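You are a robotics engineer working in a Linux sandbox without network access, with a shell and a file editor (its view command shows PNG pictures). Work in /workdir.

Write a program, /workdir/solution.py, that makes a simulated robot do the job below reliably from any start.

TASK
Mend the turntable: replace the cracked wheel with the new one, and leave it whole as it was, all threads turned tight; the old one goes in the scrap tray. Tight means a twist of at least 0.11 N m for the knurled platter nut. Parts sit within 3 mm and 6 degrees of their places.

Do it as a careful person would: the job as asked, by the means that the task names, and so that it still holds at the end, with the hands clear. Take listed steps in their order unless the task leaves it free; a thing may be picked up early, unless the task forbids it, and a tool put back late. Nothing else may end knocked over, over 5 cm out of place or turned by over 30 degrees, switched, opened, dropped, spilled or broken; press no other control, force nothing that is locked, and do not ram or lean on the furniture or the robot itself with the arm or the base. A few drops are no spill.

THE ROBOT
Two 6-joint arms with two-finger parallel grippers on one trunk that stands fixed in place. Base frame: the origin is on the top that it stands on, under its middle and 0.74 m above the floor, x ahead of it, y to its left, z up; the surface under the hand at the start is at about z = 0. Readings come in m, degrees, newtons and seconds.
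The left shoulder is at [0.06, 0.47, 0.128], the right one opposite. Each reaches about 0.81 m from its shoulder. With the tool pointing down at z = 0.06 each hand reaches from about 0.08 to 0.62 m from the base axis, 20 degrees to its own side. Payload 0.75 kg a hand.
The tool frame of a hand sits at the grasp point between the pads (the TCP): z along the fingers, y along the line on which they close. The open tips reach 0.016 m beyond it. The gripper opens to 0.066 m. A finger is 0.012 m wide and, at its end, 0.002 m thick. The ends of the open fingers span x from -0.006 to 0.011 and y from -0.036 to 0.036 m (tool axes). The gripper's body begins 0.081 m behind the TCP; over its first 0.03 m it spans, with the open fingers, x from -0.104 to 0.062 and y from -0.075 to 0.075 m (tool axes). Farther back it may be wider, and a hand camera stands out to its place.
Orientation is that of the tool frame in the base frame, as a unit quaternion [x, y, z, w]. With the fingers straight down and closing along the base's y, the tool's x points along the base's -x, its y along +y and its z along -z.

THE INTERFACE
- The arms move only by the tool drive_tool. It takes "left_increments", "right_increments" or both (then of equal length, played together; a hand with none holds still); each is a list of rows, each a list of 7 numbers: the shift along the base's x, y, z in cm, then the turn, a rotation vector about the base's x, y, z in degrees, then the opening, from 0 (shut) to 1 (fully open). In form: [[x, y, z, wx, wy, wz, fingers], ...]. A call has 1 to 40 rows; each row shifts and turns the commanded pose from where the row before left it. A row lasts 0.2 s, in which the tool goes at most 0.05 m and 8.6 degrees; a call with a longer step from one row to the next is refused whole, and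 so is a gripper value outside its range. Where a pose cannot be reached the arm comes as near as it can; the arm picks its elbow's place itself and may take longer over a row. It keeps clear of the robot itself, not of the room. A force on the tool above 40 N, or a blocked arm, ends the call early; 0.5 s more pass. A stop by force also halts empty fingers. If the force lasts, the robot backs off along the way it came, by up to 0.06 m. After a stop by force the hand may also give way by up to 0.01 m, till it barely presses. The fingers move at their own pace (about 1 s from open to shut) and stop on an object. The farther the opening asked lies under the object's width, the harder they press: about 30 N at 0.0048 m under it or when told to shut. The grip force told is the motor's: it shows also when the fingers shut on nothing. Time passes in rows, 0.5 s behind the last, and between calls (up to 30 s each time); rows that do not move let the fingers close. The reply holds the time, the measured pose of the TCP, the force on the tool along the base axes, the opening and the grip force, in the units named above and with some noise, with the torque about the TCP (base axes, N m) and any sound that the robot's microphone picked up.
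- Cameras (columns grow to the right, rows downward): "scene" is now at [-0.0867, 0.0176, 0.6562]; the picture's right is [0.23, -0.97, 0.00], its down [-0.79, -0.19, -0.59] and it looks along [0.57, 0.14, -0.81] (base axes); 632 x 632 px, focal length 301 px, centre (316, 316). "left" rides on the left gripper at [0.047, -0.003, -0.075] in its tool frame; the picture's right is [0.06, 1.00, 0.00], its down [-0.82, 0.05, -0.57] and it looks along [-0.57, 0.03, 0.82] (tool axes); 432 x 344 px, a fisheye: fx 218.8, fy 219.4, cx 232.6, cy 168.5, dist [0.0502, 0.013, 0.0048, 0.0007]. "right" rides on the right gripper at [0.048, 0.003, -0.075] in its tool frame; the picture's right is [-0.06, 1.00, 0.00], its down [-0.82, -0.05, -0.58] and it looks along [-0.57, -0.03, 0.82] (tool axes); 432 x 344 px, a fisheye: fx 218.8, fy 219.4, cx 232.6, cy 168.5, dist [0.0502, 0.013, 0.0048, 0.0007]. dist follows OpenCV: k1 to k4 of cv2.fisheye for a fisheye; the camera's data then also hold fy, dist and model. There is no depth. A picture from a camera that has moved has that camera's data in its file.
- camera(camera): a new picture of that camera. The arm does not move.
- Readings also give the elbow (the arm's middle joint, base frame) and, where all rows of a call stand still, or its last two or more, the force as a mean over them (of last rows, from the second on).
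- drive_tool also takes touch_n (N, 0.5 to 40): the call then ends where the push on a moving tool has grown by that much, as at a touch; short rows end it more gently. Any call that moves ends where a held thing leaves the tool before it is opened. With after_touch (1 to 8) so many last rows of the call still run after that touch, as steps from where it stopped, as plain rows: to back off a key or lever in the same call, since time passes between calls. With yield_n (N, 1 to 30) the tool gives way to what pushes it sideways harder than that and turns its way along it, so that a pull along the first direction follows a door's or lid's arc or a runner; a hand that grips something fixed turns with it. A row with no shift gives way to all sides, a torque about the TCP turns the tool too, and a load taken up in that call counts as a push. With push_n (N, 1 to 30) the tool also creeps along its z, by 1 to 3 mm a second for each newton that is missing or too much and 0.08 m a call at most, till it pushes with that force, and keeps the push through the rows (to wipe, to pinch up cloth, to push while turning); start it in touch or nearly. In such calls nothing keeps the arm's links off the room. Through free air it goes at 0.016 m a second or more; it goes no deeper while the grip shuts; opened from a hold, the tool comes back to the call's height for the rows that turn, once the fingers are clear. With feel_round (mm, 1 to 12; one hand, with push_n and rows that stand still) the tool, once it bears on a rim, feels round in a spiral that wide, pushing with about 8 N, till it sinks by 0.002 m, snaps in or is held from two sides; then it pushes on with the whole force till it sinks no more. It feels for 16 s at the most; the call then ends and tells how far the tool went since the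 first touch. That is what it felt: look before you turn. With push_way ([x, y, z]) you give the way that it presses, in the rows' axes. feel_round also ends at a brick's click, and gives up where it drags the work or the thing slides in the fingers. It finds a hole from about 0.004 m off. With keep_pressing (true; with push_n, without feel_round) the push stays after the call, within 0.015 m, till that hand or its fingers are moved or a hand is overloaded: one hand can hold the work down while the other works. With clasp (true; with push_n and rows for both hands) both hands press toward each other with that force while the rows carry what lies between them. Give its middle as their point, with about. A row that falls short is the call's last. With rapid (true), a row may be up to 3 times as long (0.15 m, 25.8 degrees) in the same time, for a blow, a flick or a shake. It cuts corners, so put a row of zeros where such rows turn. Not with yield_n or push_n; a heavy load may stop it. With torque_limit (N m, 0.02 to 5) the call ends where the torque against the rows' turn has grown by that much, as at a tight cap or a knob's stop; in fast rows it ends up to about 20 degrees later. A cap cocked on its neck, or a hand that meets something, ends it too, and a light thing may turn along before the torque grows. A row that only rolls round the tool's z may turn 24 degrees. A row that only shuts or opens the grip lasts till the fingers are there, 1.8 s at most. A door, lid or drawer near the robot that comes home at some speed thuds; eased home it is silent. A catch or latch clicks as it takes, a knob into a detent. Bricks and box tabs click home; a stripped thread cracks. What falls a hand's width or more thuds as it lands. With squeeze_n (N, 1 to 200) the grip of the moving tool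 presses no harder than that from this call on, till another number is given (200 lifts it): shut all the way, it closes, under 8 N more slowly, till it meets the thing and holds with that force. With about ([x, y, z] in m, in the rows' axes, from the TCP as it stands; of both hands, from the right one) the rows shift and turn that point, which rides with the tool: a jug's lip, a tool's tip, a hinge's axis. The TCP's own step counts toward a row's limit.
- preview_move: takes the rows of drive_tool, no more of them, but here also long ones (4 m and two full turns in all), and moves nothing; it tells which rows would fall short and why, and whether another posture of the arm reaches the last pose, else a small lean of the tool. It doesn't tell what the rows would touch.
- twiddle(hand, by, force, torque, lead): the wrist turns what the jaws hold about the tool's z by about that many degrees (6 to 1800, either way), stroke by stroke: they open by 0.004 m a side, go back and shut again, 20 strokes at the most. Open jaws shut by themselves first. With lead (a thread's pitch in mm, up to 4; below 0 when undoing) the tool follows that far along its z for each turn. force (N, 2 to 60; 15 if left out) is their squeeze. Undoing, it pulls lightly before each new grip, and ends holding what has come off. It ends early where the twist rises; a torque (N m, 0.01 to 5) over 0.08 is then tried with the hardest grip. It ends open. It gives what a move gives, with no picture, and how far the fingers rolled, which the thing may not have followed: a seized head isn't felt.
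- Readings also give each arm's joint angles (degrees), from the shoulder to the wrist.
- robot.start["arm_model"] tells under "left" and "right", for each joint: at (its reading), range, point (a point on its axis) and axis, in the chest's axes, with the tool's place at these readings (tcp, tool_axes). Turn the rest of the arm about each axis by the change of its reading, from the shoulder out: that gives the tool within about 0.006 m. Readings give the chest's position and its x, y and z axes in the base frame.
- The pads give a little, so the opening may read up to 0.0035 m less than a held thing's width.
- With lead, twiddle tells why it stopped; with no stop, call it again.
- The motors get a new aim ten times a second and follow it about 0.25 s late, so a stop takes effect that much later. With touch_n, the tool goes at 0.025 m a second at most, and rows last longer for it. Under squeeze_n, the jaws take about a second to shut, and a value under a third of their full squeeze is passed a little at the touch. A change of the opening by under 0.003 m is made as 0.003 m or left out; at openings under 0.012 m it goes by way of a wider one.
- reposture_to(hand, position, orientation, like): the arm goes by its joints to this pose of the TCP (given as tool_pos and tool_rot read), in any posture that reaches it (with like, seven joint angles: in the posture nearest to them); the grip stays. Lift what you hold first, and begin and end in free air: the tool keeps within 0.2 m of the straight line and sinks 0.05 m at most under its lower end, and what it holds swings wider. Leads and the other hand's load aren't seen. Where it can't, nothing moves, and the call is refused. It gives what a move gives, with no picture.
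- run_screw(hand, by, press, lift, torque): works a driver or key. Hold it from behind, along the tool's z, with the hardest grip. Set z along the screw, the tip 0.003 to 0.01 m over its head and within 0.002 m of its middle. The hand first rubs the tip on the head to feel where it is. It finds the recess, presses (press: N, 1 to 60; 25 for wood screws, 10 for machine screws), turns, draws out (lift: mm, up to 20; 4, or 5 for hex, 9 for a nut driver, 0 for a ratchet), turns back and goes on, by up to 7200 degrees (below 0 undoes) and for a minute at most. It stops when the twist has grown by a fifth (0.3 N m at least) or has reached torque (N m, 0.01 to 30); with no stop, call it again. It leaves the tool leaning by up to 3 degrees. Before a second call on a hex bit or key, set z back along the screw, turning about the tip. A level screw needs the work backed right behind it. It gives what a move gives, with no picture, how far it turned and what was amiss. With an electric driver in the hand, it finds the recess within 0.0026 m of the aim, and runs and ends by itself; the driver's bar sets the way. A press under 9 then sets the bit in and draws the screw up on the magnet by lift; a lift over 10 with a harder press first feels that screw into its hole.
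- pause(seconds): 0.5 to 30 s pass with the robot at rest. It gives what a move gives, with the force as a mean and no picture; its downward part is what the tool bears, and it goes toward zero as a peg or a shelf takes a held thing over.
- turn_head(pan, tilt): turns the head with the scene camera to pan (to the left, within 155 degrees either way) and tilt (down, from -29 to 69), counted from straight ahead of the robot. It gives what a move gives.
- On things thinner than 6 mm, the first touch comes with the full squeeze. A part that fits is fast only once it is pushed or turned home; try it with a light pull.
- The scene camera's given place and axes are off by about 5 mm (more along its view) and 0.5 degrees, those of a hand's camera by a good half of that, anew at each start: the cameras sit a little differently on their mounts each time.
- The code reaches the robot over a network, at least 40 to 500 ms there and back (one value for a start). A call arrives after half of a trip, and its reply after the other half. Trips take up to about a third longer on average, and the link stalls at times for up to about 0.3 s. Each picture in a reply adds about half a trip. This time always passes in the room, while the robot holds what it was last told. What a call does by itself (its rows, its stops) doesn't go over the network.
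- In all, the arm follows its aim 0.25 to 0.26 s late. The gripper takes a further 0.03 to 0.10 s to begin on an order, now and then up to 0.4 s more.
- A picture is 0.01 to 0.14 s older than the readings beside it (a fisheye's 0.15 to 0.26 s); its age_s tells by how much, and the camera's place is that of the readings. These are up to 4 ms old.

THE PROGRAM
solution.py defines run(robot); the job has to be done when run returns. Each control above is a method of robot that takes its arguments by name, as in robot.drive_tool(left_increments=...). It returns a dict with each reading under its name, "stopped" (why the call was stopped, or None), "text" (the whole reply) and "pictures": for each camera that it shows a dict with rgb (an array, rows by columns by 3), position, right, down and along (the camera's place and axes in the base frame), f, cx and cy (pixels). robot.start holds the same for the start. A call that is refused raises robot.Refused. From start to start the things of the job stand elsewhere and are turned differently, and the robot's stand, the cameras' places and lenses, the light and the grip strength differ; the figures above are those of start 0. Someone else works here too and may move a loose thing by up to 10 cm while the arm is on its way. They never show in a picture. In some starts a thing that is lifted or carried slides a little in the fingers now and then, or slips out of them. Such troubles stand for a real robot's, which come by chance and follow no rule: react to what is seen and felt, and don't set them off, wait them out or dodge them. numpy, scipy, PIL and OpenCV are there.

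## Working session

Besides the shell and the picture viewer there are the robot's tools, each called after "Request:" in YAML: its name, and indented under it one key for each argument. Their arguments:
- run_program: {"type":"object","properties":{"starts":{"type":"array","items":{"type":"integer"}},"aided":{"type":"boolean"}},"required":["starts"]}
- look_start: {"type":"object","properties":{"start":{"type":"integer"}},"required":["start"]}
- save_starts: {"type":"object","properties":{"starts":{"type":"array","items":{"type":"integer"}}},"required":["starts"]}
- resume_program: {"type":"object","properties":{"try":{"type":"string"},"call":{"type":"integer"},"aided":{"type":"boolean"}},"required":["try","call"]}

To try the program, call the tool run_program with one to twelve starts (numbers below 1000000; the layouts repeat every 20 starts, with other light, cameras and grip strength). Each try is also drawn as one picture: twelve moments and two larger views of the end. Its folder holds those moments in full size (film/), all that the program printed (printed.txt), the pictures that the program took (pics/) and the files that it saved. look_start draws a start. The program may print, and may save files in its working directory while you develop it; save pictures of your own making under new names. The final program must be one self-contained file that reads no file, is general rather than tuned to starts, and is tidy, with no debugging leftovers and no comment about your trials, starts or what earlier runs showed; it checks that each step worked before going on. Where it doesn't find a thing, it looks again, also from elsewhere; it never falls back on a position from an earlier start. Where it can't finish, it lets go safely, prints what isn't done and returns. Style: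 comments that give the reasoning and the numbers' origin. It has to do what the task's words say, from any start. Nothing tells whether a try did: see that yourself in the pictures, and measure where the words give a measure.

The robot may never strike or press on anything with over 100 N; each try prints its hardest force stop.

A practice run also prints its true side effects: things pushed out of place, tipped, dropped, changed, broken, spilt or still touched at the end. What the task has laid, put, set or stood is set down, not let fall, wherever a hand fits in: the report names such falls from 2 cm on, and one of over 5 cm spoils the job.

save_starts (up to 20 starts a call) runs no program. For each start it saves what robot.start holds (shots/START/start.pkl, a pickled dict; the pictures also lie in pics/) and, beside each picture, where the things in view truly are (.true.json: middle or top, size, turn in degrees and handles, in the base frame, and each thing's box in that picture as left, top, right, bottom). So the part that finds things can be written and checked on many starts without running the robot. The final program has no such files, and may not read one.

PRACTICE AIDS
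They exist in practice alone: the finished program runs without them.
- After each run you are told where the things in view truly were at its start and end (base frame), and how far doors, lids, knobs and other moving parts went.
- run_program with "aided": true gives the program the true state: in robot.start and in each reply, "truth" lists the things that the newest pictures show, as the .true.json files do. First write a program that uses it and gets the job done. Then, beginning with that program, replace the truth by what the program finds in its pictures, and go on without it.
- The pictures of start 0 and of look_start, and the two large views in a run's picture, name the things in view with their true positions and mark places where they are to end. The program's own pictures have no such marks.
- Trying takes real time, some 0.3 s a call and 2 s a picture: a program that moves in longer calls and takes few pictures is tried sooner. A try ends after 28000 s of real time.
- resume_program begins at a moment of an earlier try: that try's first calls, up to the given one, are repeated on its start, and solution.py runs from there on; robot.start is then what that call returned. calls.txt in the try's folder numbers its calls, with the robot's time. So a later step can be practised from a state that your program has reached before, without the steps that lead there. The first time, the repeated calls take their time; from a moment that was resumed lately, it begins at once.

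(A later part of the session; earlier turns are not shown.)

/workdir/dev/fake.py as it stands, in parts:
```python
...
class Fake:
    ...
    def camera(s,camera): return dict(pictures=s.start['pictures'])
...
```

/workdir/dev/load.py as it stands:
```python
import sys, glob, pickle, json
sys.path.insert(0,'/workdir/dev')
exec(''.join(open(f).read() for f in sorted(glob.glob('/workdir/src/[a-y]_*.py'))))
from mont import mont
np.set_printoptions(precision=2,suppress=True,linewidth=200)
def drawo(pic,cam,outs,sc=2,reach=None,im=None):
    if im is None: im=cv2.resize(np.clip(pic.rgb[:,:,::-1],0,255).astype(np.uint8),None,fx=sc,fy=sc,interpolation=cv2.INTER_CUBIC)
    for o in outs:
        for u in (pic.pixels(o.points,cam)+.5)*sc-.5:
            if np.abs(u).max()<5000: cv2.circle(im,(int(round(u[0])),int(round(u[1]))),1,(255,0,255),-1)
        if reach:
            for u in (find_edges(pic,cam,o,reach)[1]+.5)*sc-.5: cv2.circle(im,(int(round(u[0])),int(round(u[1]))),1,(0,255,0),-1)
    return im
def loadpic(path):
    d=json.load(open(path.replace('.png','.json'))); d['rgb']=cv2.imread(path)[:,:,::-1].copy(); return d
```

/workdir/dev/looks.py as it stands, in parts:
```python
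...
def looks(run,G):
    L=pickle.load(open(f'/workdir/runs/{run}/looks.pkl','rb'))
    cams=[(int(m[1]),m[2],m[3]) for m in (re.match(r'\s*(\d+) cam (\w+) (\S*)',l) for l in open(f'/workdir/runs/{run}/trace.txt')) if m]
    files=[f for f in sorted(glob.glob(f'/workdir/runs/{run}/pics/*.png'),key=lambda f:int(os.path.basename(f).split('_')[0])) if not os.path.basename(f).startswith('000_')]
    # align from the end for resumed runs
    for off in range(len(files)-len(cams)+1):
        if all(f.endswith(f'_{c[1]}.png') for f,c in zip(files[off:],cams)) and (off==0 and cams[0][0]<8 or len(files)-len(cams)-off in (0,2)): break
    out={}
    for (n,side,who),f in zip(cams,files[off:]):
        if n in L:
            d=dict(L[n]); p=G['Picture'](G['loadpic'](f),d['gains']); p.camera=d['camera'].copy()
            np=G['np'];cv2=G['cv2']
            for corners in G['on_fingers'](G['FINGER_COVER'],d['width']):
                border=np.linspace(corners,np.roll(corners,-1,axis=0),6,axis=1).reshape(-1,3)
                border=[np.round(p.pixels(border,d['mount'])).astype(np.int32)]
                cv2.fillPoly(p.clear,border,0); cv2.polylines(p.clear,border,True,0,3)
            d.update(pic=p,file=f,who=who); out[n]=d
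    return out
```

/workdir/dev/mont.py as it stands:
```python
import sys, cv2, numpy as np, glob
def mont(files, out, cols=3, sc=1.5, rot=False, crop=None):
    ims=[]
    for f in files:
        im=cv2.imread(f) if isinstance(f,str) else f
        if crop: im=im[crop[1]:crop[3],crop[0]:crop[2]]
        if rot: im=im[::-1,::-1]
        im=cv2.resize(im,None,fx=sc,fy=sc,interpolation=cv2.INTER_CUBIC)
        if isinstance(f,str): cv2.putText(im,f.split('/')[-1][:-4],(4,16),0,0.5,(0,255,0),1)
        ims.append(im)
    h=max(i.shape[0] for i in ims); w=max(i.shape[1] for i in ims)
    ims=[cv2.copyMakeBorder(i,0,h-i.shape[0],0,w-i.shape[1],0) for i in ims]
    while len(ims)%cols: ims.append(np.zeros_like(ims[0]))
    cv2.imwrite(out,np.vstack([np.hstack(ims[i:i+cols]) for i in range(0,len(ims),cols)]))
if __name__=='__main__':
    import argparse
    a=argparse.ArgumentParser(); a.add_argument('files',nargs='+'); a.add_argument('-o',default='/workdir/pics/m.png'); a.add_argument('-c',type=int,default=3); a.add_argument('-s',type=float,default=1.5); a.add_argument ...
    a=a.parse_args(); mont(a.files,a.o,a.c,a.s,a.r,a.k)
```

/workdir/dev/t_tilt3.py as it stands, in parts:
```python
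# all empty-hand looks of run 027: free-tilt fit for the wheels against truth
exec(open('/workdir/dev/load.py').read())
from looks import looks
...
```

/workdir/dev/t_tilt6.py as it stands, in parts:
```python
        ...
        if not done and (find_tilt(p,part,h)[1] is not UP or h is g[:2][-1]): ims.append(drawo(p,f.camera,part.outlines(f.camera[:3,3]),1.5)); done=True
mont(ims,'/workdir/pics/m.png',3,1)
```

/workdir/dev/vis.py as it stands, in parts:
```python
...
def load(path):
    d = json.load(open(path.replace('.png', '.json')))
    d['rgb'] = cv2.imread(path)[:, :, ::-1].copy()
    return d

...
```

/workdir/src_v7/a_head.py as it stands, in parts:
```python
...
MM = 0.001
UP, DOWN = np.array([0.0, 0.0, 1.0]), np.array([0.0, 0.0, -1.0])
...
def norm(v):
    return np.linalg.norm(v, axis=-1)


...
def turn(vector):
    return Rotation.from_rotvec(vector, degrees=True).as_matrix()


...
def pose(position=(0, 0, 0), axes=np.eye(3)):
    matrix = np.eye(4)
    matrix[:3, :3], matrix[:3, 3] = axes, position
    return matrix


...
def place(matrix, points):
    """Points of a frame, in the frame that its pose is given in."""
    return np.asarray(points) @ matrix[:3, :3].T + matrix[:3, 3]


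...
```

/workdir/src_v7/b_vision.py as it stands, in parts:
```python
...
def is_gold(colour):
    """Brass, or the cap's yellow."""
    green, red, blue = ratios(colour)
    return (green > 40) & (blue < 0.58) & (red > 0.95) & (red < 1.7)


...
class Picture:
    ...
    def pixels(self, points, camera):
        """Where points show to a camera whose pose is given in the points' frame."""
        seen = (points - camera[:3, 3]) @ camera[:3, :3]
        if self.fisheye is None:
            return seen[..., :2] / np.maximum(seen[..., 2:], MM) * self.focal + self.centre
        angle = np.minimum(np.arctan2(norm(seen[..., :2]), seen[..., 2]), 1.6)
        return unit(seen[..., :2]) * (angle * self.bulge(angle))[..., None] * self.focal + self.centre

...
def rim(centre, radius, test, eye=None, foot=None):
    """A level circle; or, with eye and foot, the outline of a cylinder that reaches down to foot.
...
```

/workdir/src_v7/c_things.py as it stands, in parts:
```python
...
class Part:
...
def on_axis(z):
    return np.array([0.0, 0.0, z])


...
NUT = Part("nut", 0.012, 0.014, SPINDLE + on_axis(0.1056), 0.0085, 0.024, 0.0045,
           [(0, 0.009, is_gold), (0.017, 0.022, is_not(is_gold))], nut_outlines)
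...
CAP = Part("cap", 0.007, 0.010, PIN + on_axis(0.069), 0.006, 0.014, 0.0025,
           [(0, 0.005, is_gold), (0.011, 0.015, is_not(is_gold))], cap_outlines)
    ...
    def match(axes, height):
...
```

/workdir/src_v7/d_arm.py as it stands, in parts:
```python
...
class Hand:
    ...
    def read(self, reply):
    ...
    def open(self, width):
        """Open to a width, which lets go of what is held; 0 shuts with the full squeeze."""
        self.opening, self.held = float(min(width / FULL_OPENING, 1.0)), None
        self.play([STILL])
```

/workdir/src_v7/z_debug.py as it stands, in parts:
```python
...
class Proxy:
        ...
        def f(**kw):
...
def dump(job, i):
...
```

Request:
run_program:
  starts: [3913,2001,2409,3302,3505,3708,4015,2612,2714,2916,3118,3200]
  aided: true

```text
start 3913: the program ran to its end; ended at 957 s after 688 calls; force stops 0; side effects: none; picture: runs/029_start3913/film.png
truly, at the start (base frame, m): turntable case middle [0.281, 0.156, 0.057], turned -156.0 degrees; new wheel middle [0.306, -0.066, 0.004], turned 123.0 degrees; platter middle [0.305, 0.166, 0.084], turned -156.0 degrees; knurled platter nut middle [0.305, 0.166, 0.113], turned -156.0 degrees; scrap tray top [0.339, -0.203, 0.004], turned -120.0 degrees; scrap tray middle [0.339, -0.203, 0.011], turned -120.0 degrees; service leaflet middle [0.596, 0.045, 0.133], turned -99.0 degrees
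truly, at the end (base frame, m): turntable case middle [0.281, 0.156, 0.057], turned -156.0 degrees; platter middle [0.305, 0.167, 0.084], turned -156.0 degrees; knurled platter nut middle [0.305, 0.167, 0.113], turned 51.0 degrees; cracked wheel middle [0.338, -0.201, 0.008], turned -108.0 degrees; scrap tray top [0.34, -0.202, 0.004], turned -120.0 degrees; scrap tray middle [0.34, -0.202, 0.011], turned -120.0 degrees
PLAN {('nut', 2): 0.05105851311445956, ('cap', 1): 0.056697592792889676} None
Trouble in remove_cap: the cap has slipped out of the fingers
Trouble in start_nut: the nut has slipped out of the fingers
The nut is tight; the wrist read 0.22 N m.
END 688

start 2001: the program ran to its end; ended at 284 s after 158 calls; force stops 0; side effects: none; picture: runs/029_start2001/film.png
truly, at the start (base frame, m): turntable case middle [0.215, 0.178, 0.057], turned -61.0 degrees; new wheel middle [0.151, -0.075, 0.004], turned 104.0 degrees; platter middle [0.203, 0.201, 0.084], turned -61.0 degrees; knurled platter nut middle [0.203, 0.201, 0.113], turned -61.0 degrees; scrap tray top [0.275, -0.165, 0.004], turned 114.0 degrees; scrap tray middle [0.275, -0.165, 0.011], turned 114.0 degrees; service leaflet middle [0.503, 0.102, 0.133], turned -92.0 degrees
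truly, at the end (base frame, m): turntable case middle [0.215, 0.178, 0.057], turned -61.0 degrees; new wheel middle [0.151, -0.075, 0.004], turned 104.0 degrees; platter middle [0.202, 0.201, 0.084], turned -61.0 degrees; knurled platter nut middle [0.208, 0.309, 0.069], turned -33.0 degrees; scrap tray top [0.275, -0.165, 0.004], turned 114.0 degrees; scrap tray middle [0.275, -0.165, 0.011], turned 114.0 degrees; service leaflet middle [0.503, 0.102, 0.133], turned -92.0 degrees
PLAN {('nut', 1): 0.03606328970261437, ('cap', 2): 0.05753741470109841} None
Trouble in remove_nut: the nut has slipped out of the fingers
Trouble in remove_nut: the nut is not where it was
Trouble in remove_nut: the nut is not where it was
Trouble in remove_nut: the nut is not where it was
Trouble in remove_nut: the nut is not where it was
FAILED Trouble('gave up')

start 2409: the program ran to its end; ended at 1037 s after 712 calls; force stops 0; side effects: none; picture: runs/029_start2409/film.png
truly, at the start (base frame, m): turntable case middle [0.343, 0.222, 0.057], turned -79.0 degrees; new wheel middle [0.321, 0.017, 0.004], turned -163.0 degrees; platter middle [0.338, 0.248, 0.084], turned -79.0 degrees; knurled platter nut middle [0.338, 0.248, 0.113], turned -79.0 degrees; scrap tray top [0.439, -0.084, 0.004], turned -99.0 degrees; scrap tray middle [0.439, -0.084, 0.011], turned -99.0 degrees
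truly, at the end (base frame, m): turntable case middle [0.342, 0.223, 0.057], turned -78.0 degrees; platter middle [0.336, 0.248, 0.084], turned -81.0 degrees; knurled platter nut middle [0.337, 0.248, 0.113], turned -122.0 degrees; cracked wheel middle [0.441, -0.082, 0.008], turned -87.0 degrees; scrap tray top [0.44, -0.084, 0.004], turned -99.0 degrees; service leaflet middle [0.602, 0.214, 0.133], turned -92.0 degrees
PLAN {('nut', 1): 0.03401117708081031, ('cap', 2): 0.05668665915056541} None
Trouble in remove_nut: the nut has slipped out of the fingers
Trouble in fit_cap: the cap has slipped out of the fingers
The nut is tight; the wrist read 0.21 N m.
END 712

start 3302: the program ran to its end; ended at 253 s after 166 calls; force stops 0; side effects: none; picture: runs/029_start3302/film.png
truly, at the start (base frame, m): turntable case middle [0.258, 0.226, 0.057], turned -87.0 degrees; new wheel middle [0.194, -0.049, 0.004], turned 106.0 degrees; platter middle [0.257, 0.252, 0.084], turned -87.0 degrees; knurled platter nut middle [0.257, 0.252, 0.113], turned -87.0 degrees; scrap tray top [0.359, -0.007, 0.004], turned 55.0 degrees; service leaflet middle [0.579, 0.154, 0.133], turned -83.0 degrees
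truly, at the end (base frame, m): turntable case middle [0.258, 0.226, 0.057], turned -87.0 degrees; new wheel middle [0.194, -0.049, 0.004], turned 106.0 degrees; platter middle [0.257, 0.251, 0.084], turned -87.0 degrees; knurled platter nut middle [0.259, 0.282, 0.093], turned -50.0 degrees; scrap tray top [0.359, -0.007, 0.004], turned 55.0 degrees; service leaflet middle [0.579, 0.154, 0.133], turned -83.0 degrees
PLAN {('nut', 1): 0.03599937298190049, ('cap', 2): 0.040410600101478955} None
Trouble in remove_nut: the nut has slipped out of the fingers
Trouble in remove_nut: the nut is not where it was
Trouble in remove_nut: the nut is not where it was
Trouble in remove_nut: the nut is not where it was
Trouble in remove_nut: the nut is not where it was
FAILED Trouble('gave up')

start 3505: the program ran to its end; ended at 934 s after 656 calls; force stops 0; side effects: none; picture: runs/029_start3505/film.png
truly, at the start (base frame, m): turntable case middle [0.26, 0.121, 0.057], turned -85.0 degrees; new wheel middle [0.261, -0.193, 0.004], turned -26.0 degrees; platter middle [0.257, 0.147, 0.084], turned -85.0 degrees; knurled platter nut middle [0.257, 0.147, 0.113], turned -85.0 degrees; scrap tray top [0.431, -0.101, 0.004], turned -91.0 degrees; scrap tray middle [0.431, -0.101, 0.011], turned -91.0 degrees; service leaflet middle [0.651, 0.155, 0.133], turned -82.0 degrees
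truly, at the end (base frame, m): turntable case middle [0.259, 0.122, 0.057], turned -85.0 degrees; platter middle [0.257, 0.148, 0.084], turned -86.0 degrees; knurled platter nut middle [0.257, 0.148, 0.113], turned 20.0 degrees; cracked wheel middle [0.434, -0.092, 0.008], turned -11.0 degrees; scrap tray top [0.433, -0.094, 0.004], turned -91.0 degrees; scrap tray middle [0.433, -0.094, 0.011], turned -91.0 degrees
PLAN {('nut', 2): 0.033167682282829375, ('cap', 2): 0.04442717908629497} None
Trouble in fit_cap: the cap has slipped out of the fingers
Trouble in start_nut: the nut has slipped out of the fingers
The nut is tight; the wrist read 0.22 N m.
END 656

start 3708: the program ran to its end; ended at 245 s after 163 calls; force stops 0; side effects: none; picture: runs/029_start3708/film.png
truly, at the start (base frame, m): turntable case middle [0.27, 0.054, 0.057], turned -142.0 degrees; new wheel middle [0.262, -0.293, 0.004], turned -149.0 degrees; platter middle [0.291, 0.07, 0.084], turned -142.0 degrees; knurled platter nut middle [0.291, 0.07, 0.113], turned -142.0 degrees; scrap tray top [0.378, -0.281, 0.004], turned -71.0 degrees; scrap tray middle [0.378, -0.281, 0.011], turned -71.0 degrees; service leaflet middle [0.591, 0.052, 0.133], turned -92.0 degrees
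truly, at the end (base frame, m): turntable case middle [0.27, 0.054, 0.057], turned -142.0 degrees; new wheel middle [0.262, -0.293, 0.004], turned -149.0 degrees; platter middle [0.291, 0.07, 0.084], turned -143.0 degrees; knurled platter nut middle [0.315, 0.137, 0.095], turned 159.0 degrees; scrap tray top [0.378, -0.281, 0.004], turned -71.0 degrees; scrap tray middle [0.378, -0.281, 0.011], turned -71.0 degrees
PLAN {('nut', 1): 0.036023023619700896, ('cap', 1): 0.059996367227541314} None
Trouble in remove_nut: the nut has slipped out of the fingers
Trouble in remove_nut: the nut is not where it was
Trouble in remove_nut: the nut is not where it was
Trouble in remove_nut: the nut is not where it was
Trouble in remove_nut: the nut is not where it was
FAILED Trouble('gave up')

start 4015: the program ran to its end; ended at 882 s after 661 calls; force stops 0; side effects: none; picture: runs/029_start4015/film.png
truly, at the start (base frame, m): turntable case middle [0.252, 0.259, 0.057], turned -126.0 degrees; new wheel middle [0.349, 0.059, 0.004], turned 92.0 degrees; platter middle [0.267, 0.28, 0.084], turned -126.0 degrees; knurled platter nut middle [0.267, 0.28, 0.113], turned -126.0 degrees; scrap tray top [0.181, -0.021, 0.004], turned -24.0 degrees; service leaflet middle [0.58, 0.194, 0.133], turned -83.0 degrees
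truly, at the end (base frame, m): turntable case middle [0.252, 0.259, 0.057], turned -126.0 degrees; platter middle [0.267, 0.281, 0.084], turned -127.0 degrees; knurled platter nut middle [0.267, 0.28, 0.113], turned -173.0 degrees; cracked wheel middle [0.183, -0.02, 0.008], turned -9.0 degrees; scrap tray top [0.181, -0.021, 0.004], turned -24.0 degrees; service leaflet middle [0.58, 0.194, 0.133], turned -83.0 degrees
PLAN {('nut', 1): 0.05558753452642114, ('cap', 1): 0.03230533131913661} None
Trouble in remove_nut: the nut has slipped out of the fingers
Trouble in remove_cap: the cap has slipped out of the fingers
The nut is tight; the wrist read 0.23 N m.
END 661

start 2612: the program ran to its end; ended at 342 s after 210 calls; force stops 1, the hardest at 40 N; side effects: none; picture: runs/029_start2612/film.png
truly, at the start (base frame, m): turntable case middle [0.274, 0.234, 0.057], turned -123.0 degrees; new wheel middle [0.145, -0.079, 0.004], turned 171.0 degrees; platter middle [0.288, 0.256, 0.084], turned -123.0 degrees; knurled platter nut middle [0.288, 0.256, 0.113], turned -123.0 degrees; scrap tray top [0.27, -0.024, 0.004], turned -11.0 degrees; service leaflet middle [0.587, 0.222, 0.133], turned -94.0 degrees
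truly, at the end (base frame, m): turntable case middle [0.274, 0.234, 0.057], turned -123.0 degrees; new wheel middle [0.145, -0.079, 0.004], turned 171.0 degrees; platter middle [0.382, 0.581, 0.022], turned -62.0 degrees; wheel cap middle [0.269, 0.312, 0.074], turned -123.0 degrees; knurled platter nut middle [0.32, 0.466, 0.007], turned 128.0 degrees; cracked wheel middle [0.269, 0.312, 0.065], turned -123.0 degrees; scrap tray top [0.27, -0.024, 0.004], turned -11.0 degrees; service leaflet middle [0.587, 0.222, 0.133], turned -94.0 degrees; scrap tray middle [0.27, -0.024, 0.011], turned -11.0 degrees
PLAN {('nut', 1): 0.0507600377556563, ('cap', 2): 0.047444493854232925} None
Trouble in remove_nut: the nut has slipped out of the fingers
Trouble in remove_cap: stopped in row 3 (right hand): the force on the tool passed its limit at 40 N (the readings are from after the stop); the commanded pose is now the measured one
Trouble in remove_cap: a pose is out of the arm's reach
Trouble in remove_cap: a pose is out of the arm's reach
Trouble in remove_cap: a pose is out of the arm's reach
Trouble in remove_cap: a pose is out of the arm's reach
Trouble in _recover: a pose is out of the arm's reach
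Trouble in _recover: a pose is out of the arm's reach
Trouble in _recover: a pose is out of the arm's reach
Trouble in _recover: a pose is out of the arm's reach
Trouble in _recover: a pose is out of the arm's reach
FAILED Trouble('gave up')

start 2714: the program ran to its end; ended at 982 s after 693 calls; force stops 0; side effects: none; picture: runs/029_start2714/film.png
truly, at the start (base frame, m): turntable case middle [0.219, 0.142, 0.057], turned -103.0 degrees; new wheel middle [0.287, -0.155, 0.004], turned -105.0 degrees; platter middle [0.225, 0.167, 0.084], turned -103.0 degrees; knurled platter nut middle [0.225, 0.167, 0.113], turned -103.0 degrees; scrap tray top [0.417, -0.111, 0.004], turned -70.0 degrees; scrap tray middle [0.417, -0.111, 0.011], turned -70.0 degrees; service leaflet middle [0.644, 0.123, 0.133], turned -88.0 degrees
truly, at the end (base frame, m): turntable case middle [0.218, 0.142, 0.057], turned -103.0 degrees; platter middle [0.224, 0.168, 0.084], turned -106.0 degrees; knurled platter nut middle [0.224, 0.167, 0.113], turned -14.0 degrees; cracked wheel middle [0.417, -0.109, 0.008], turned 109.0 degrees; scrap tray top [0.417, -0.111, 0.004], turned -70.0 degrees; scrap tray middle [0.417, -0.111, 0.011], turned -70.0 degrees
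PLAN {('nut', 2): 0.03921889659211134, ('cap', 1): 0.03934382532198185} None
Trouble in remove_cap: the cap has slipped out of the fingers
Trouble in start_nut: the nut has slipped out of the fingers
The nut is tight; the wrist read 0.21 N m.
END 693

start 2916: the program ran to its end; ended at 921 s after 618 calls; force stops 0; side effects: none; picture: runs/029_start2916/film.png
truly, at the start (base frame, m): turntable case middle [0.18, 0.015, 0.057], turned -95.0 degrees; new wheel middle [0.123, -0.186, 0.004], turned 3.0 degrees; platter middle [0.182, 0.041, 0.084], turned -95.0 degrees; knurled platter nut middle [0.182, 0.041, 0.113], turned -95.0 degrees; scrap tray top [0.301, -0.26, 0.004], turned 111.0 degrees; service leaflet middle [0.45, 0.112, 0.133], turned -103.0 degrees; scrap tray middle [0.301, -0.26, 0.011], turned 111.0 degrees
truly, at the end (base frame, m): turntable case middle [0.181, 0.016, 0.057], turned -95.0 degrees; platter middle [0.183, 0.043, 0.084], turned -96.0 degrees; knurled platter nut middle [0.183, 0.042, 0.113], turned -25.0 degrees; cracked wheel middle [0.298, -0.26, 0.008], turned 111.0 degrees; scrap tray top [0.301, -0.26, 0.004], turned 111.0 degrees; scrap tray middle [0.301, -0.26, 0.011], turned 111.0 degrees; service leaflet middle [0.45, 0.112, 0.133], turned -103.0 degrees
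PLAN {('nut', 2): 0.058908187234152976, ('cap', 2): 0.03622317151932744} None
Trouble in fit_cap: the cap has slipped out of the fingers
Trouble in start_nut: the nut has slipped out of the fingers
The nut is tight; the wrist read 0.20 N m.
END 618

start 3118: the program ran to its end; ended at 920 s after 607 calls; force stops 0; side effects: none; picture: runs/029_start3118/film.png
truly, at the start (base frame, m): turntable case middle [0.248, 0.111, 0.057], turned -65.0 degrees; new wheel middle [0.445, 0.053, 0.004], turned 56.0 degrees; platter middle [0.237, 0.135, 0.084], turned -65.0 degrees; knurled platter nut middle [0.237, 0.135, 0.113], turned -65.0 degrees; scrap tray top [0.357, -0.174, 0.004], turned -112.0 degrees; scrap tray middle [0.357, -0.174, 0.011], turned -112.0 degrees; service leaflet middle [0.64, 0.113, 0.133], turned -98.0 degrees
truly, at the end (base frame, m): turntable case middle [0.248, 0.112, 0.057], turned -65.0 degrees; platter middle [0.237, 0.135, 0.084], turned -63.0 degrees; knurled platter nut middle [0.237, 0.135, 0.113], turned -12.0 degrees; cracked wheel middle [0.355, -0.173, 0.008], turned -86.0 degrees; scrap tray top [0.357, -0.174, 0.004], turned -112.0 degrees; scrap tray middle [0.357, -0.174, 0.011], turned -112.0 degrees
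PLAN {('nut', 2): 0.033645989204223216, ('cap', 1): 0.057114862659206976} None
Trouble in remove_cap: the cap has slipped out of the fingers
Trouble in start_nut: the nut has slipped out of the fingers
The nut is tight; the wrist read 0.20 N m.
END 607

start 3200: the program ran to its end; ended at 939 s after 620 calls; force stops 0; side effects: none; picture: runs/029_start3200/film.png
truly, at the start (base frame, m): turntable case middle [0.259, 0.189, 0.057], turned -43.0 degrees; new wheel middle [0.234, -0.153, 0.004], turned 145.0 degrees; platter middle [0.24, 0.206, 0.084], turned -43.0 degrees; knurled platter nut middle [0.24, 0.206, 0.113], turned -43.0 degrees; scrap tray top [0.419, -0.113, 0.004], turned -56.0 degrees; scrap tray middle [0.419, -0.113, 0.011], turned -56.0 degrees
truly, at the end (base frame, m): turntable case middle [0.259, 0.189, 0.057], turned -43.0 degrees; platter middle [0.24, 0.207, 0.084], turned -44.0 degrees; knurled platter nut middle [0.24, 0.207, 0.113], turned -10.0 degrees; cracked wheel middle [0.421, -0.116, 0.008], turned -42.0 degrees; scrap tray top [0.419, -0.112, 0.004], turned -56.0 degrees; scrap tray middle [0.419, -0.112, 0.011], turned -56.0 degrees
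PLAN {('nut', 2): 0.03234101514125148, ('cap', 1): 0.039178245368914816} None
Trouble in remove_cap: the cap has slipped out of the fingers
Trouble in start_nut: the nut has slipped out of the fingers
The nut is tight; the wrist read 0.21 N m.
END 620
```

```bash
cd /workdir && grep -B26 -A14 -m1 "^TROUBLE stopped" runs/029_start2612/trace.txt | sed -E 's/_run_code\///; s/ +/ /g; s/\[ /[/g; s/ \]/]/g; s/, /,/g' | cut -c1-230; tail -5 runs/029_start2612/calls.txt | cut -c1-200
```

```text
 part cap [271.28 311.48 69.] in tool [1.4 0.2 53.61] dz -0.2 
 160 284.2 L reach_round/creep/play2 n=7 p=[271.6 311.2 93.5] F=[0.0,0.0,3.2] Tz=0.08 w=29.8 q6=111.5 
 161 285.3 L reach_round/creep/play2 n=2 p=[273.1 313.2 91.5] F=[-0.3,0.7,1.7] Tz=0.03 w=29.8 q6=111.4 
 162 286.5 L reach_round/creep/play2 n=2 p=[272.5 312.1 91.7] F=[-0.2,0.1,0.3] Tz=-0.01 w=29.8 q6=111.5 
 creep miss [0.72 -0.2 1.27]
 163 cam left reach_round/see_part/see_case
 fit 133 0.63 moved [-0.47 1.12 -0.28] [0.13 0.81 -0.24]
 case [275.41 232.37] -123.5 tool in case [-65.66 -48.25 89.95] tilt [-1.52 -0.18] offs [-0. 0.05 0.1 3.51 1.36 3.42] shift [10.05 6.07 -0.45]
 part cap [271.28 311.48 69.] in tool [2.76 -0.39 20.89] dz -0.5 
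 164 288.2 L reach_round/creep/play2 n=2 p=[272.2 311.9 89.8] F=[1.2,-0.2,3.0] Tz=0.02 w=29.8 q6=111.3 
 creep miss [0.66 -0.23 -0.52]
 165 289.6 L grip/open/play2 n=1 p=[272.4 311.9 88.9] F=[-0.1,-1.2,4.1] Tz=0.0 w=12.7 q6=111.4 
 166 293.3 R pull_cap_braced/go/play2 n=15 p=[241.4 194.4 85.9] F=[-4.9,-15.5,-1.4] Tz=-0.04 w=0.0 q6=-2.9 
 167 294.6 R pull_cap_braced/press/play2 n=2 p=[239.2 196.8 86.4] F=[-0.2,-2.2,1.3] Tz=0.02 w=0.0 q6=-2.8 
 168 295.8 R pull_cap_braced/press/play2 n=2 p=[239.3 197.1 86.6] F=[0.6,0.6,2.3] Tz=0.01 w=0.0 q6=-2.8 
 169 296.9 R pull_cap_braced/press/play2 n=2 p=[238.6 196.8 84.5] F=[-0.4,-0.1,3.1] Tz=-0.01 w=0.0 q6=-2.8 
 170 298.0 R pull_cap_braced/press/play2 n=2 p=[238.5 197.4 82.4] F=[0.5,1.8,2.6] Tz=0.02 w=0.0 q6=-2.8 
 171 299.2 R pull_cap_braced/press/play2 n=2 p=[238.6 197.7 80.6] F=[0.2,1.8,2.9] Tz=0.0 w=0.0 q6=-2.8 
 172 300.3 R pull_cap_braced/press/play2 n=2 p=[238.5 198.1 78.7] F=[0.0,0.1,1.9] Tz=0.01 w=0.0 q6=-2.8 
 173 301.4 R pull_cap_braced/press/play2 n=2 p=[238.6 198.5 78.7] F=[-0.4,-2.6,3.6] Tz=-0.01 w=0.0 q6=-2.8 
 174 302.5 R pull_cap_braced/press/play2 n=2 p=[239.2 199.3 78.8] F=[0.4,2.3,5.9] Tz=-0.02 w=0.0 q6=-2.8 
 press True at [237.4 202.02 77.84] goal [238.53 198.82 68.95]
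 175 304.0 R bear_down/strain/play2 n=4 p=[239.1 199.4 78.8] F=[0.3,-0.9,15.8] Tz=-0.02 w=0.0 q6=-2.8 
 176 305.6 R bear_down/strain/play2 n=4 p=[239. 199.5 78.7] F=[-1.0,-2.8,21.4] Tz=0.0 w=0.0 q6=-2.8 
 177 307.1 R bear_down/strain/play2 n=4 p=[238.9 199.3 78.7] F=[4.9,19.7,32.3] Tz=0.03 w=0.0 q6=-2.9 
 178 308.4 L pull/strain/play2 n=4 p=[272.6 312.3 88.6] F=[-1.6,0.8,3.3] Tz=0.04 w=12.6 q6=112.0 stopped in row 3 (right hand): the force on the tool passed its limit at 40 N (the readings are from after the stop); the commanded p
TROUBLE stopped in row 3 (right hand): the force on the tool passed its limit at 40 N (the readings are from after the stop); the commanded pose is now the measured one ['remove_cap','pull_cap_braced','pull_cap','pull','strain','p
 -- recover
 179 309.7 L recover/relax/play2 n=3 p=[272.6 312.4 88.7] F=[-0.3,0.8,-7.1] Tz=0.01 w=12.6 q6=112.1 ['stops so far: 1,the hardest at 40 N']
 180 310.8 L recover/open/play2 n=1 p=[272. 312.1 88.7] F=[2.3,-1.6,-3.4] Tz=0.01 w=28.6 q6=112.1 ['stops so far: 1,the hardest at 40 N']
 181 312.2 R recover/relax/play2 n=3 p=[243.7 222.4 168.] F=[-2.0,-3.8,1.1] Tz=-0.03 w=0.0 q6=-2.8 ['stops so far: 1,the hardest at 40 N']
TROUBLE in recover a pose is out of the arm's reach
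 -- recover
 182 313.6 L recover/relax/play2 n=3 p=[272. 312.1 88.8] F=[1.0,-1.7,-4.3] Tz=0.02 w=28.6 q6=112.1 ['stops so far: 1,the hardest at 40 N']
 183 314.7 L recover/open/play2 n=1 p=[272.1 312. 89.1] F=[1.0,0.4,-3.6] Tz=0.0 w=44.6 q6=112.1 ['stops so far: 1,the hardest at 40 N']
 184 315.6 R recover/relax/play2 n=3 p=[243.7 222.5 168.4] F=[-1.7,-3.2,0.9] Tz=-0.01 w=0.0 q6=-2.8 ['stops so far: 1,the hardest at 40 N']
TROUBLE in recover a pose is out of the arm's reach
 -- recover
 185 317.0 L recover/relax/play2 n=3 p=[271.8 311.5 89.1] F=[0.1,0.3,-1.8] Tz=0.02 w=44.6 q6=112.3 ['stops so far: 1,the hardest at 40 N']
 186 318.1 L recover/open/play2 n=1 p=[271.8 311.5 89.1] F=[1.6,-1.7,-3.2] Tz=0.03 w=60.6 q6=112.3 ['stops so far: 1,the hardest at 40 N']
 187 319.1 R recover/relax/play2 n=3 p=[244.1 223. 170.9] F=[-0.1,-1.2,0.7] Tz=0.0 w=0.0 q6=-2.7 ['stops so far: 1,the hardest at 40 N']
206 338.9 s drive_tool
207 339.8 s drive_tool
208 340.8 s drive_tool
209 341.0 s camera
210 341.3 s camera
```

```bash
cd /workdir && for s in 2001 3302 3708; do echo "#### $s"; grep -E "INJECT|TROUBLE|TRUTH knur|part nut" runs/029_start$s/trace.txt | sed -E 's/ +/ /g' | cut -c1-150 | sed -n '/INJECT/,$p' | head -12; done
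```

```text
#### 2001
INJECT drop ('nut', 1) 30
TROUBLE the nut has slipped out of the fingers ['remove_nut', 'park', 'set_down', 'travel', 'arrive', 'drive', 'play2']
 TRUTH knurled platter nut (0.208, 0.309, 0.069) -33.0 88
 part nut [201.29 317.15 58. ] in tool [ -7.98 -5.96 131.54] dz -0.0 [0.5 0.87 0. ]
 part nut [201.65 316.66 58. ] in tool [-0.7 0.61 56.82] dz -0.0 [0.5 0.87 0. ]
 part nut [201.99 317.04 58. ] in tool [ 0.55 0.03 42.46] dz -0.0 [0.5 0.87 0. ]
 part nut
TROUBLE the nut is not where it was ['remove_nut', 'park', 'fetch', 'take', 'reach_round', 'see']
 part nut [201.27 317.44 58. ] in tool [ -8.31 -5.79 131.69] dz -0.0 [0.5 0.87 0. ]
 part nut [201.62 316.42 58. ] in tool [-0.2 0.63 56.57] dz -0.0 [0.5 0.87 0. ]
 part nut [202.13 317.09 58. ] in tool [ 0.66 -0.36 41.5 ] dz -0.0 [0.5 0.87 0. ]
 part nut
#### 3302
INJECT drop ('nut', 1) 29
TROUBLE the nut has slipped out of the fingers ['remove_nut', 'park', 'set_down', 'travel', 'arrive', 'drive', 'play2']
 TRUTH knurled platter nut (0.259, 0.282, 0.093) -50.0 0
 part nut [253.41 285.14 86. ] in tool [-27.92 -0.29 104.3 ] dz -0.2 
 part nut
TROUBLE the nut is not where it was ['remove_nut', 'park', 'fetch', 'take', 'reach_round', 'see']
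 part nut
 part nut
 part nut
 part nut
 part nut [251.47 286.08 86. ] in tool [ 25.77 -49.22 104.58] dz -0.3 
 part nut [251.48 284.44 86. ] in tool [-0.92 -0.05 57.07] dz -0.3 
#### 3708
INJECT drop ('nut', 1) 31
TROUBLE the nut has slipped out of the fingers ['remove_nut', 'park', 'set_down', 'travel', 'arrive', 'drive', 'play2']
 TRUTH knurled platter nut (0.315, 0.137, 0.095) 159.0 86
 part nut [314.04 139.46 86. ] in tool [-32.24 -26.92 101.95] dz 0.1 [0.5 0.87 0. ]
 part nut
TROUBLE the nut is not where it was ['remove_nut', 'park', 'fetch', 'take', 'reach_round', 'see']
 part nut [313.92 139.92 86. ] in tool [-32.18 -26.59 102.43] dz 0.1 [0.42 0.91 0. ]
 part nut [314.02 139.54 86. ] in tool [ 0.15 0.18 57.03] dz 0.1 [0.5 0.87 0. ]
 part nut [315.03 139.06 86. ] in tool [-0.06 0.89 42.6 ] dz 0.1 [0.5 0.87 0. ]
 part nut
TROUBLE the nut is not where it was ['remove_nut', 'park', 'fetch', 'take', 'reach_round', 'see']
 part nut [313.75 139.5 86. ] in tool [-31.72 -27.22 102.9 ] dz 0.1 [0.5 0.87 0. ]
```

```bash
cd /workdir && cat > dev/t_nut.py <<'EOF'
exec(open('/workdir/dev/load.py').read())
from looks import looks
import re
ims=[]
for run in ('029_start2001','029_start3302','029_start3708'):
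    L=looks(run,globals()); n=None; res=[]
    for l in open(f'/workdir/runs/{run}/trace.txt'):
        m=re.match(r'\s*(\d+) cam',l)
        if m: n=int(m[1])
        if l.strip().startswith('part nut') and n>60: res.append((n,l.strip()[8:].strip()!='', 'reach_round' in L[n]['who']))
    print(run,[(n,int(ok),int(r)) for n,ok,r in res])
    bad=[n for n,ok,r in res if not ok and r]
    for n in (bad[0],bad[1],bad[-1]):
        im=np.clip(L[n]['pic'].rgb[:,:,::-1],0,255).astype(np.uint8); im=cv2.resize(im,None,fx=1.4,fy=1.4); cv2.putText(im,f'{run} {n}',(4,16),0,.5,(0,255,0)); ims.append(im)
mont(ims,'/workdir/pics/m.png',3,1)
EOF
python3 dev/t_nut.py
```

```text
029_start2001 [(77, 1, 0), (81, 1, 1), (84, 1, 1), (86, 0, 1), (99, 1, 0), (103, 1, 1), (106, 1, 1), (108, 0, 1), (121, 1, 0), (125, 1, 1), (128, 1, 1), (130, 0, 1), (143, 1, 0), (147, 0, 1)]
029_start3302 [(76, 1, 0), (80, 0, 1), (93, 0, 0), (97, 0, 0), (102, 0, 0), (106, 0, 0), (110, 1, 0), (114, 1, 1), (116, 0, 1), (129, 1, 0), (133, 1, 1), (136, 0, 1), (149, 1, 0), (153, 1, 1), (155, 0, 1)]
029_start3708 [(81, 1, 0), (85, 0, 1), (98, 1, 0), (102, 1, 1), (105, 1, 1), (107, 0, 1), (120, 1, 0), (124, 1, 1), (127, 1, 1), (129, 0, 1), (142, 1, 0), (146, 1, 1), (150, 1, 1), (152, 0, 1)]
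```

View /workdir/pics/m.png

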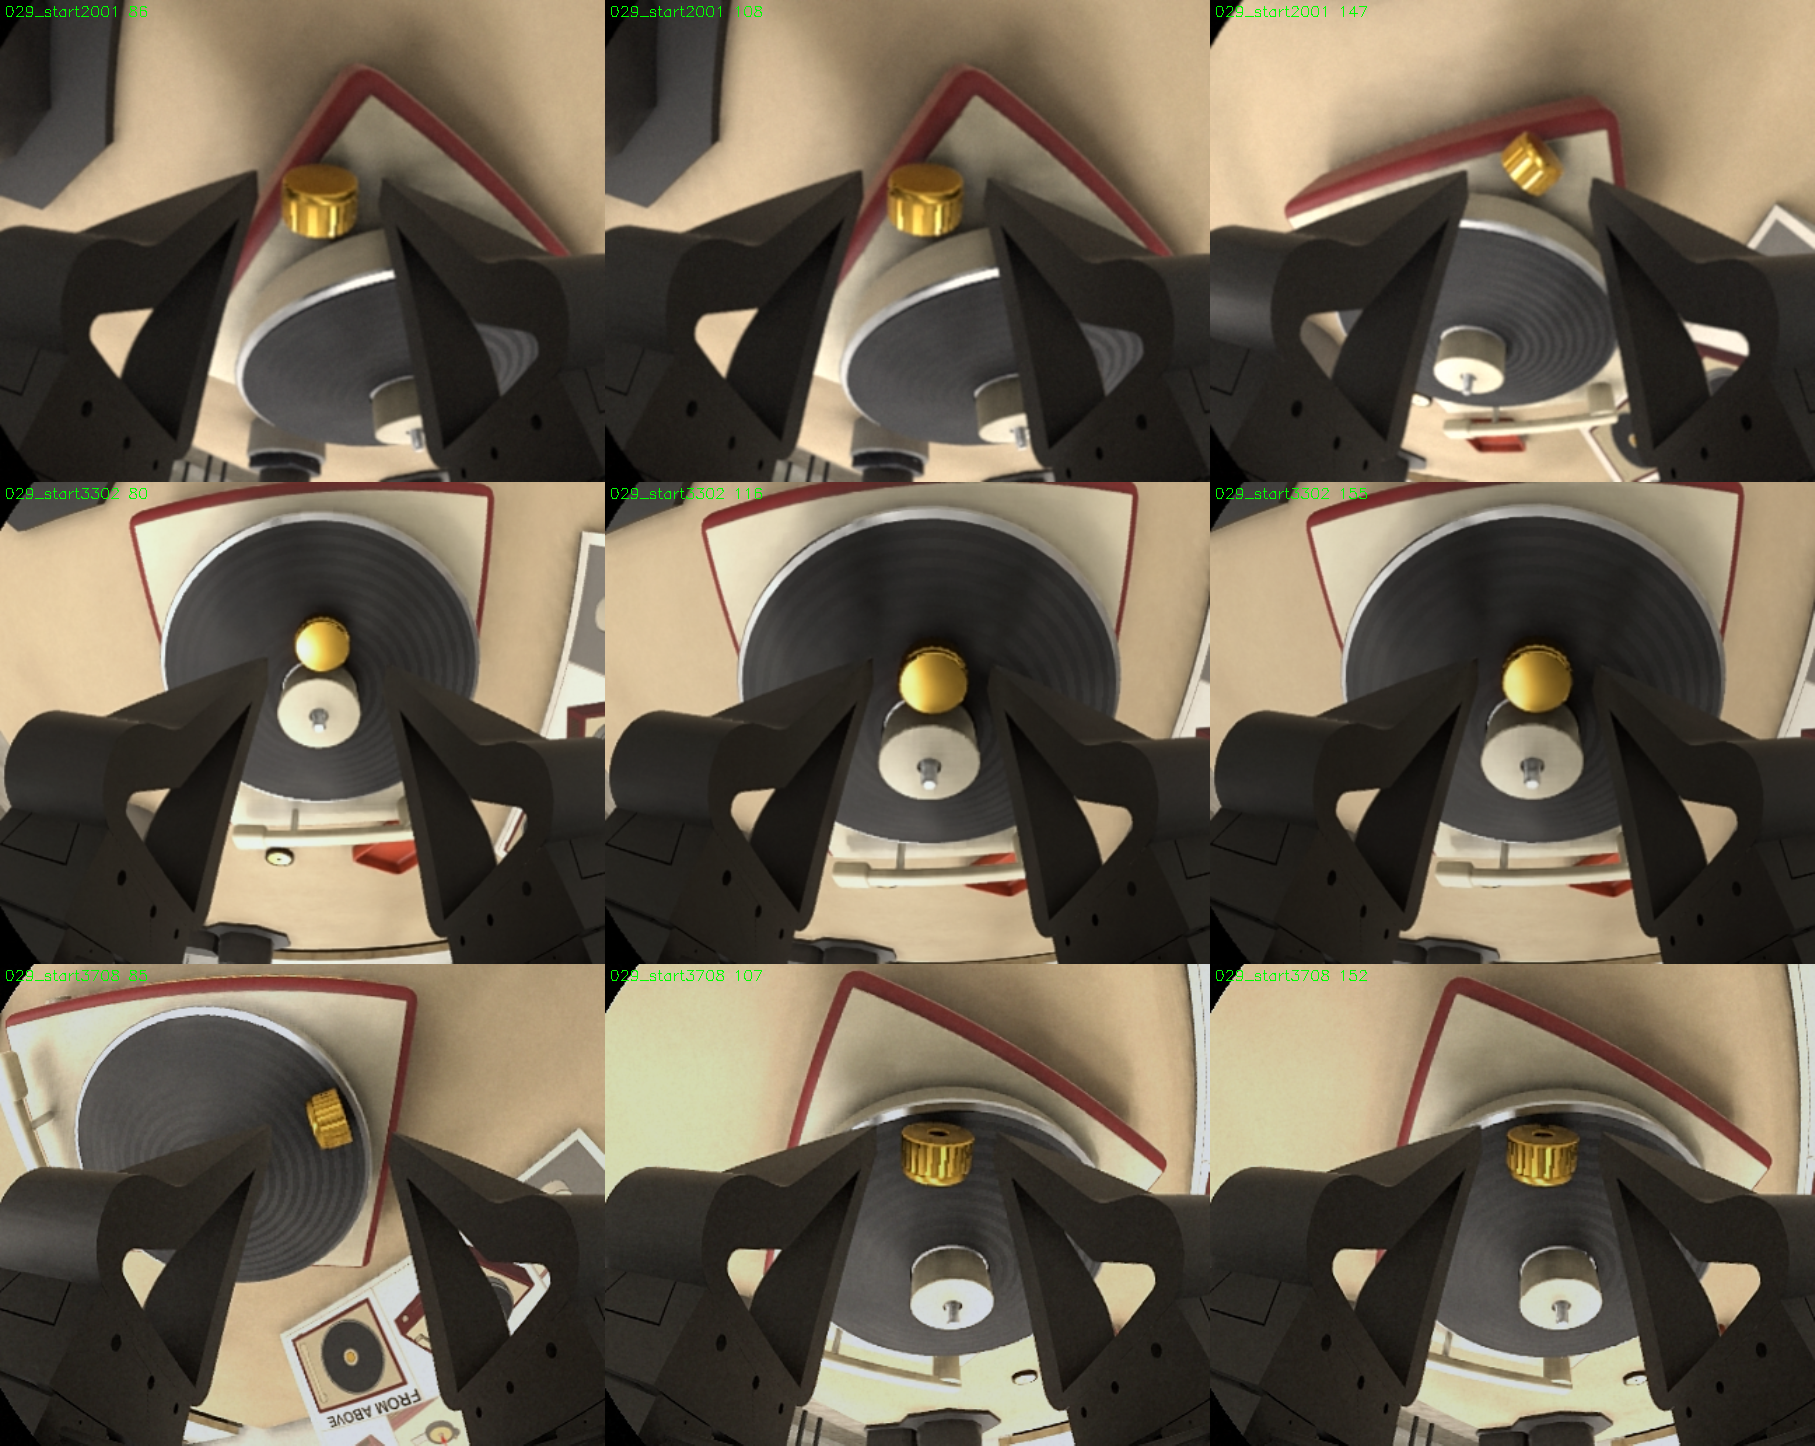

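```bash
cd /workdir && cat > dev/t_nut2.py <<'EOF'
# silhouettes of nut and cap in all empty-hand looks, against truth
exec(open('/workdir/dev/load.py').read())
from looks import looks
import re,os,multiprocessing as mp
NAMES={'knurled platter nut':NUT,'wheel cap':CAP}
def cases(run):
    L=looks(run,globals()); n=None; T={}; out=[]; last={}
    for l in open(f'/workdir/runs/{run}/trace.txt'):
        m=re.match(r'\s*(\d+) cam',l)
        if m: n=int(m[1])
        m=re.match(r'\s+TRUTH (knurled platter nut|wheel cap) \((.*)\) (\S+) (\S+)',l)
        if m: T[NAMES[m[1]].name]=(np.array(eval(m[2])),float(m[4]))
        m=re.match(r'\s+part (nut|cap)( \[([^\]]*)\])?',l)
        if m and n in L and m[1] in T and m[1] not in L[n]['seated']:
            part=NUT if m[1]=='nut' else CAP; c,t=T[m[1]]; p=L[n]['pic']
            z=min((0,.058,.086,.024),key=lambda z:abs(c[2]-z-(part.radius if 45<t<135 else part.height/2)))
            if m[3]: g=np.array([float(x) for x in m[3].split()])/1000
            else: g=last.get(m[1])
            if g is None or norm((g-c)[:2])>.025: continue
            last[m[1]]=g; u=p.pixels(g+on_axis(part.height/2),p.camera)
            if not(10<u[0]<420 and 10<u[1]<335) or p.clear[int(u[1]),int(u[0])]<1: continue
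            out.append(dict(run=run,n=n,part=m[1],g=g,z=z,t=t,ok=bool(m[3]),pic=p,d=norm(g-p.camera[:3,3])))
    return out
def misses(picture,part,spot):
    labels = ndimage.label(ndimage.binary_fill_holes(is_gold(picture.rgb)))[0]
    middle = picture.pixels(spot + on_axis(part.height / 2), picture.camera)
    label = ndimage.map_coordinates(labels, middle[::-1, None], order=0)[0]
    if not label: return None
    ways = rim(on_axis(0), 1, None).points[:, :2].T
    patch = (np.argwhere(labels == label)[:, ::-1] @ ways).max(axis=0)
    body = np.concatenate([rim(on_axis(z * part.height / 2), part.radius, None).points for z in (-1, 1)])
    def match(axes, height):
        here, along_x, along_y = ((picture.pixels(place(pose(spot + [x, y, height], axes), body), picture.camera) @ ways).max(axis=0) for x, y in ((0, 0), (MM, 0), (0, MM)))
        slopes = np.stack([along_x - here, along_y - here, np.ones_like(here)], -1)
        x, y, blur = solution = np.linalg.lstsq(slopes, patch - here, rcond=None)[0]
        return np.std(patch - here - slopes @ solution), blur
    s=match(np.eye(3), part.height / 2)
    l=min((match(turn(yaw * UP) @ turn([0, 90, 0]), part.radius) for yaw in range(0, 180, 5)),key=lambda f:f[0]+max(abs(f[1]+1)-1.5,0))
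    return s,l,np.sqrt((labels==label).sum()/np.pi)
if __name__=='__main__':
    runs=[r for r in sorted(os.listdir('/workdir/runs')) if r[:3] in ('025','029')]
    C=sum((cases(r) for r in runs),[]); pickle.dump([{k:(v if k!='pic' else v.__dict__) for k,v in c.items()} for c in C],open('/tmp/nutcases.pkl','wb'))
    print(len(C),sum(c['ok'] for c in C))
    for c in C:
        if not c['ok']:
            m=misses(c['pic'],NUT if c['part']=='nut' else CAP,c['g'])
            print(c['run'],c['n'],c['part'],c['z'],c['t'],round(c['d']*1000),m and np.round(np.r_[m[0],m[1],m[2]],2))
    for lying in (0,1):
        v=np.array([np.r_[m[0],m[1],m[2]] for c in C if c['ok'] and (45<c['t']<135)==lying for m in [misses(c['pic'],NUT if c['part']=='nut' else CAP,c['g'])] if m])
        print('lying' if lying else 'standing',len(v)); print(np.percentile(v,[0,2,50,98,100],axis=0))
EOF
python3 dev/t_nut2.py
```

```text
300 283
025_start2714 541 nut 0.024 179.0 130 [ 2.63 -5.58  2.77 -5.61 14.26]
025_start2714 588 nut 0 180.0 113 [ 3.27 -6.19  3.11 -6.24 16.19]
025_start3708 479 nut 0 180.0 143 [  0.2  -14.65   3.02 -14.73   6.  ]
025_start3708 544 nut 0.024 179.0 112 [  0.19 -18.7    3.85 -18.86   8.21]
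029_start2001 86 nut 0.058 88.0 107 [ 1.77 -0.5   0.95 -1.42 28.1 ]
029_start2001 108 nut 0.058 88.0 108 [ 1.79 -0.49  0.95 -1.35 27.74]
029_start2001 130 nut 0.058 88.0 107 [ 1.81 -0.33  0.97 -1.23 27.74]
029_start2001 147 nut 0.058 88.0 138 [ 1.99 -1.86  0.84 -1.6  18.07]
029_start3302 80 nut 0.086 0.0 142 [ 0.84 -1.12  1.66 -1.28 18.04]
029_start3302 93 nut 0.086 0.0 196 [ 0.9  -0.97  0.88 -0.93 14.55]
029_start3302 116 nut 0.086 0.0 112 [ 1.2  -2.85  1.57 -3.64 22.93]
029_start3302 136 nut 0.086 0.0 112 [ 1.39 -2.57  1.36 -3.37 23.34]
029_start3302 155 nut 0.086 0.0 112 [ 1.36 -2.73  1.38 -3.52 23.2 ]
029_start3708 85 nut 0.086 86.0 141 [ 1.97 -2.63  0.86 -1.89 17.75]
029_start3708 107 nut 0.086 86.0 110 [ 2.55 -2.08  0.61 -2.8  24.95]
029_start3708 129 nut 0.086 86.0 111 [ 2.49 -2.16  0.48 -2.87 24.68]
029_start3708 152 nut 0.086 86.0 112 [ 2.56 -2.41  0.52 -3.09 24.42]
standing 223
[[ 0.16 -5.12  0.38 -5.16  7.07]
 [ 0.22 -3.02  0.48 -3.8   7.32]
 [ 0.36 -1.12  1.94 -1.43 20.03]
 [ 2.7  -0.47  2.63 -0.55 27.58]
 [ 3.67 -0.14  3.68  0.   28.12]]
lying 54
[[ 0.7  -2.53  0.34 -2.49  7.67]
 [ 0.83 -2.44  0.38 -2.44  7.84]
 [ 2.16 -1.4   0.55 -1.56 21.4 ]
 [ 2.67 -0.07  0.79 -0.92 27.23]
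 [ 2.68  0.01  0.79 -0.84 27.87]]
```

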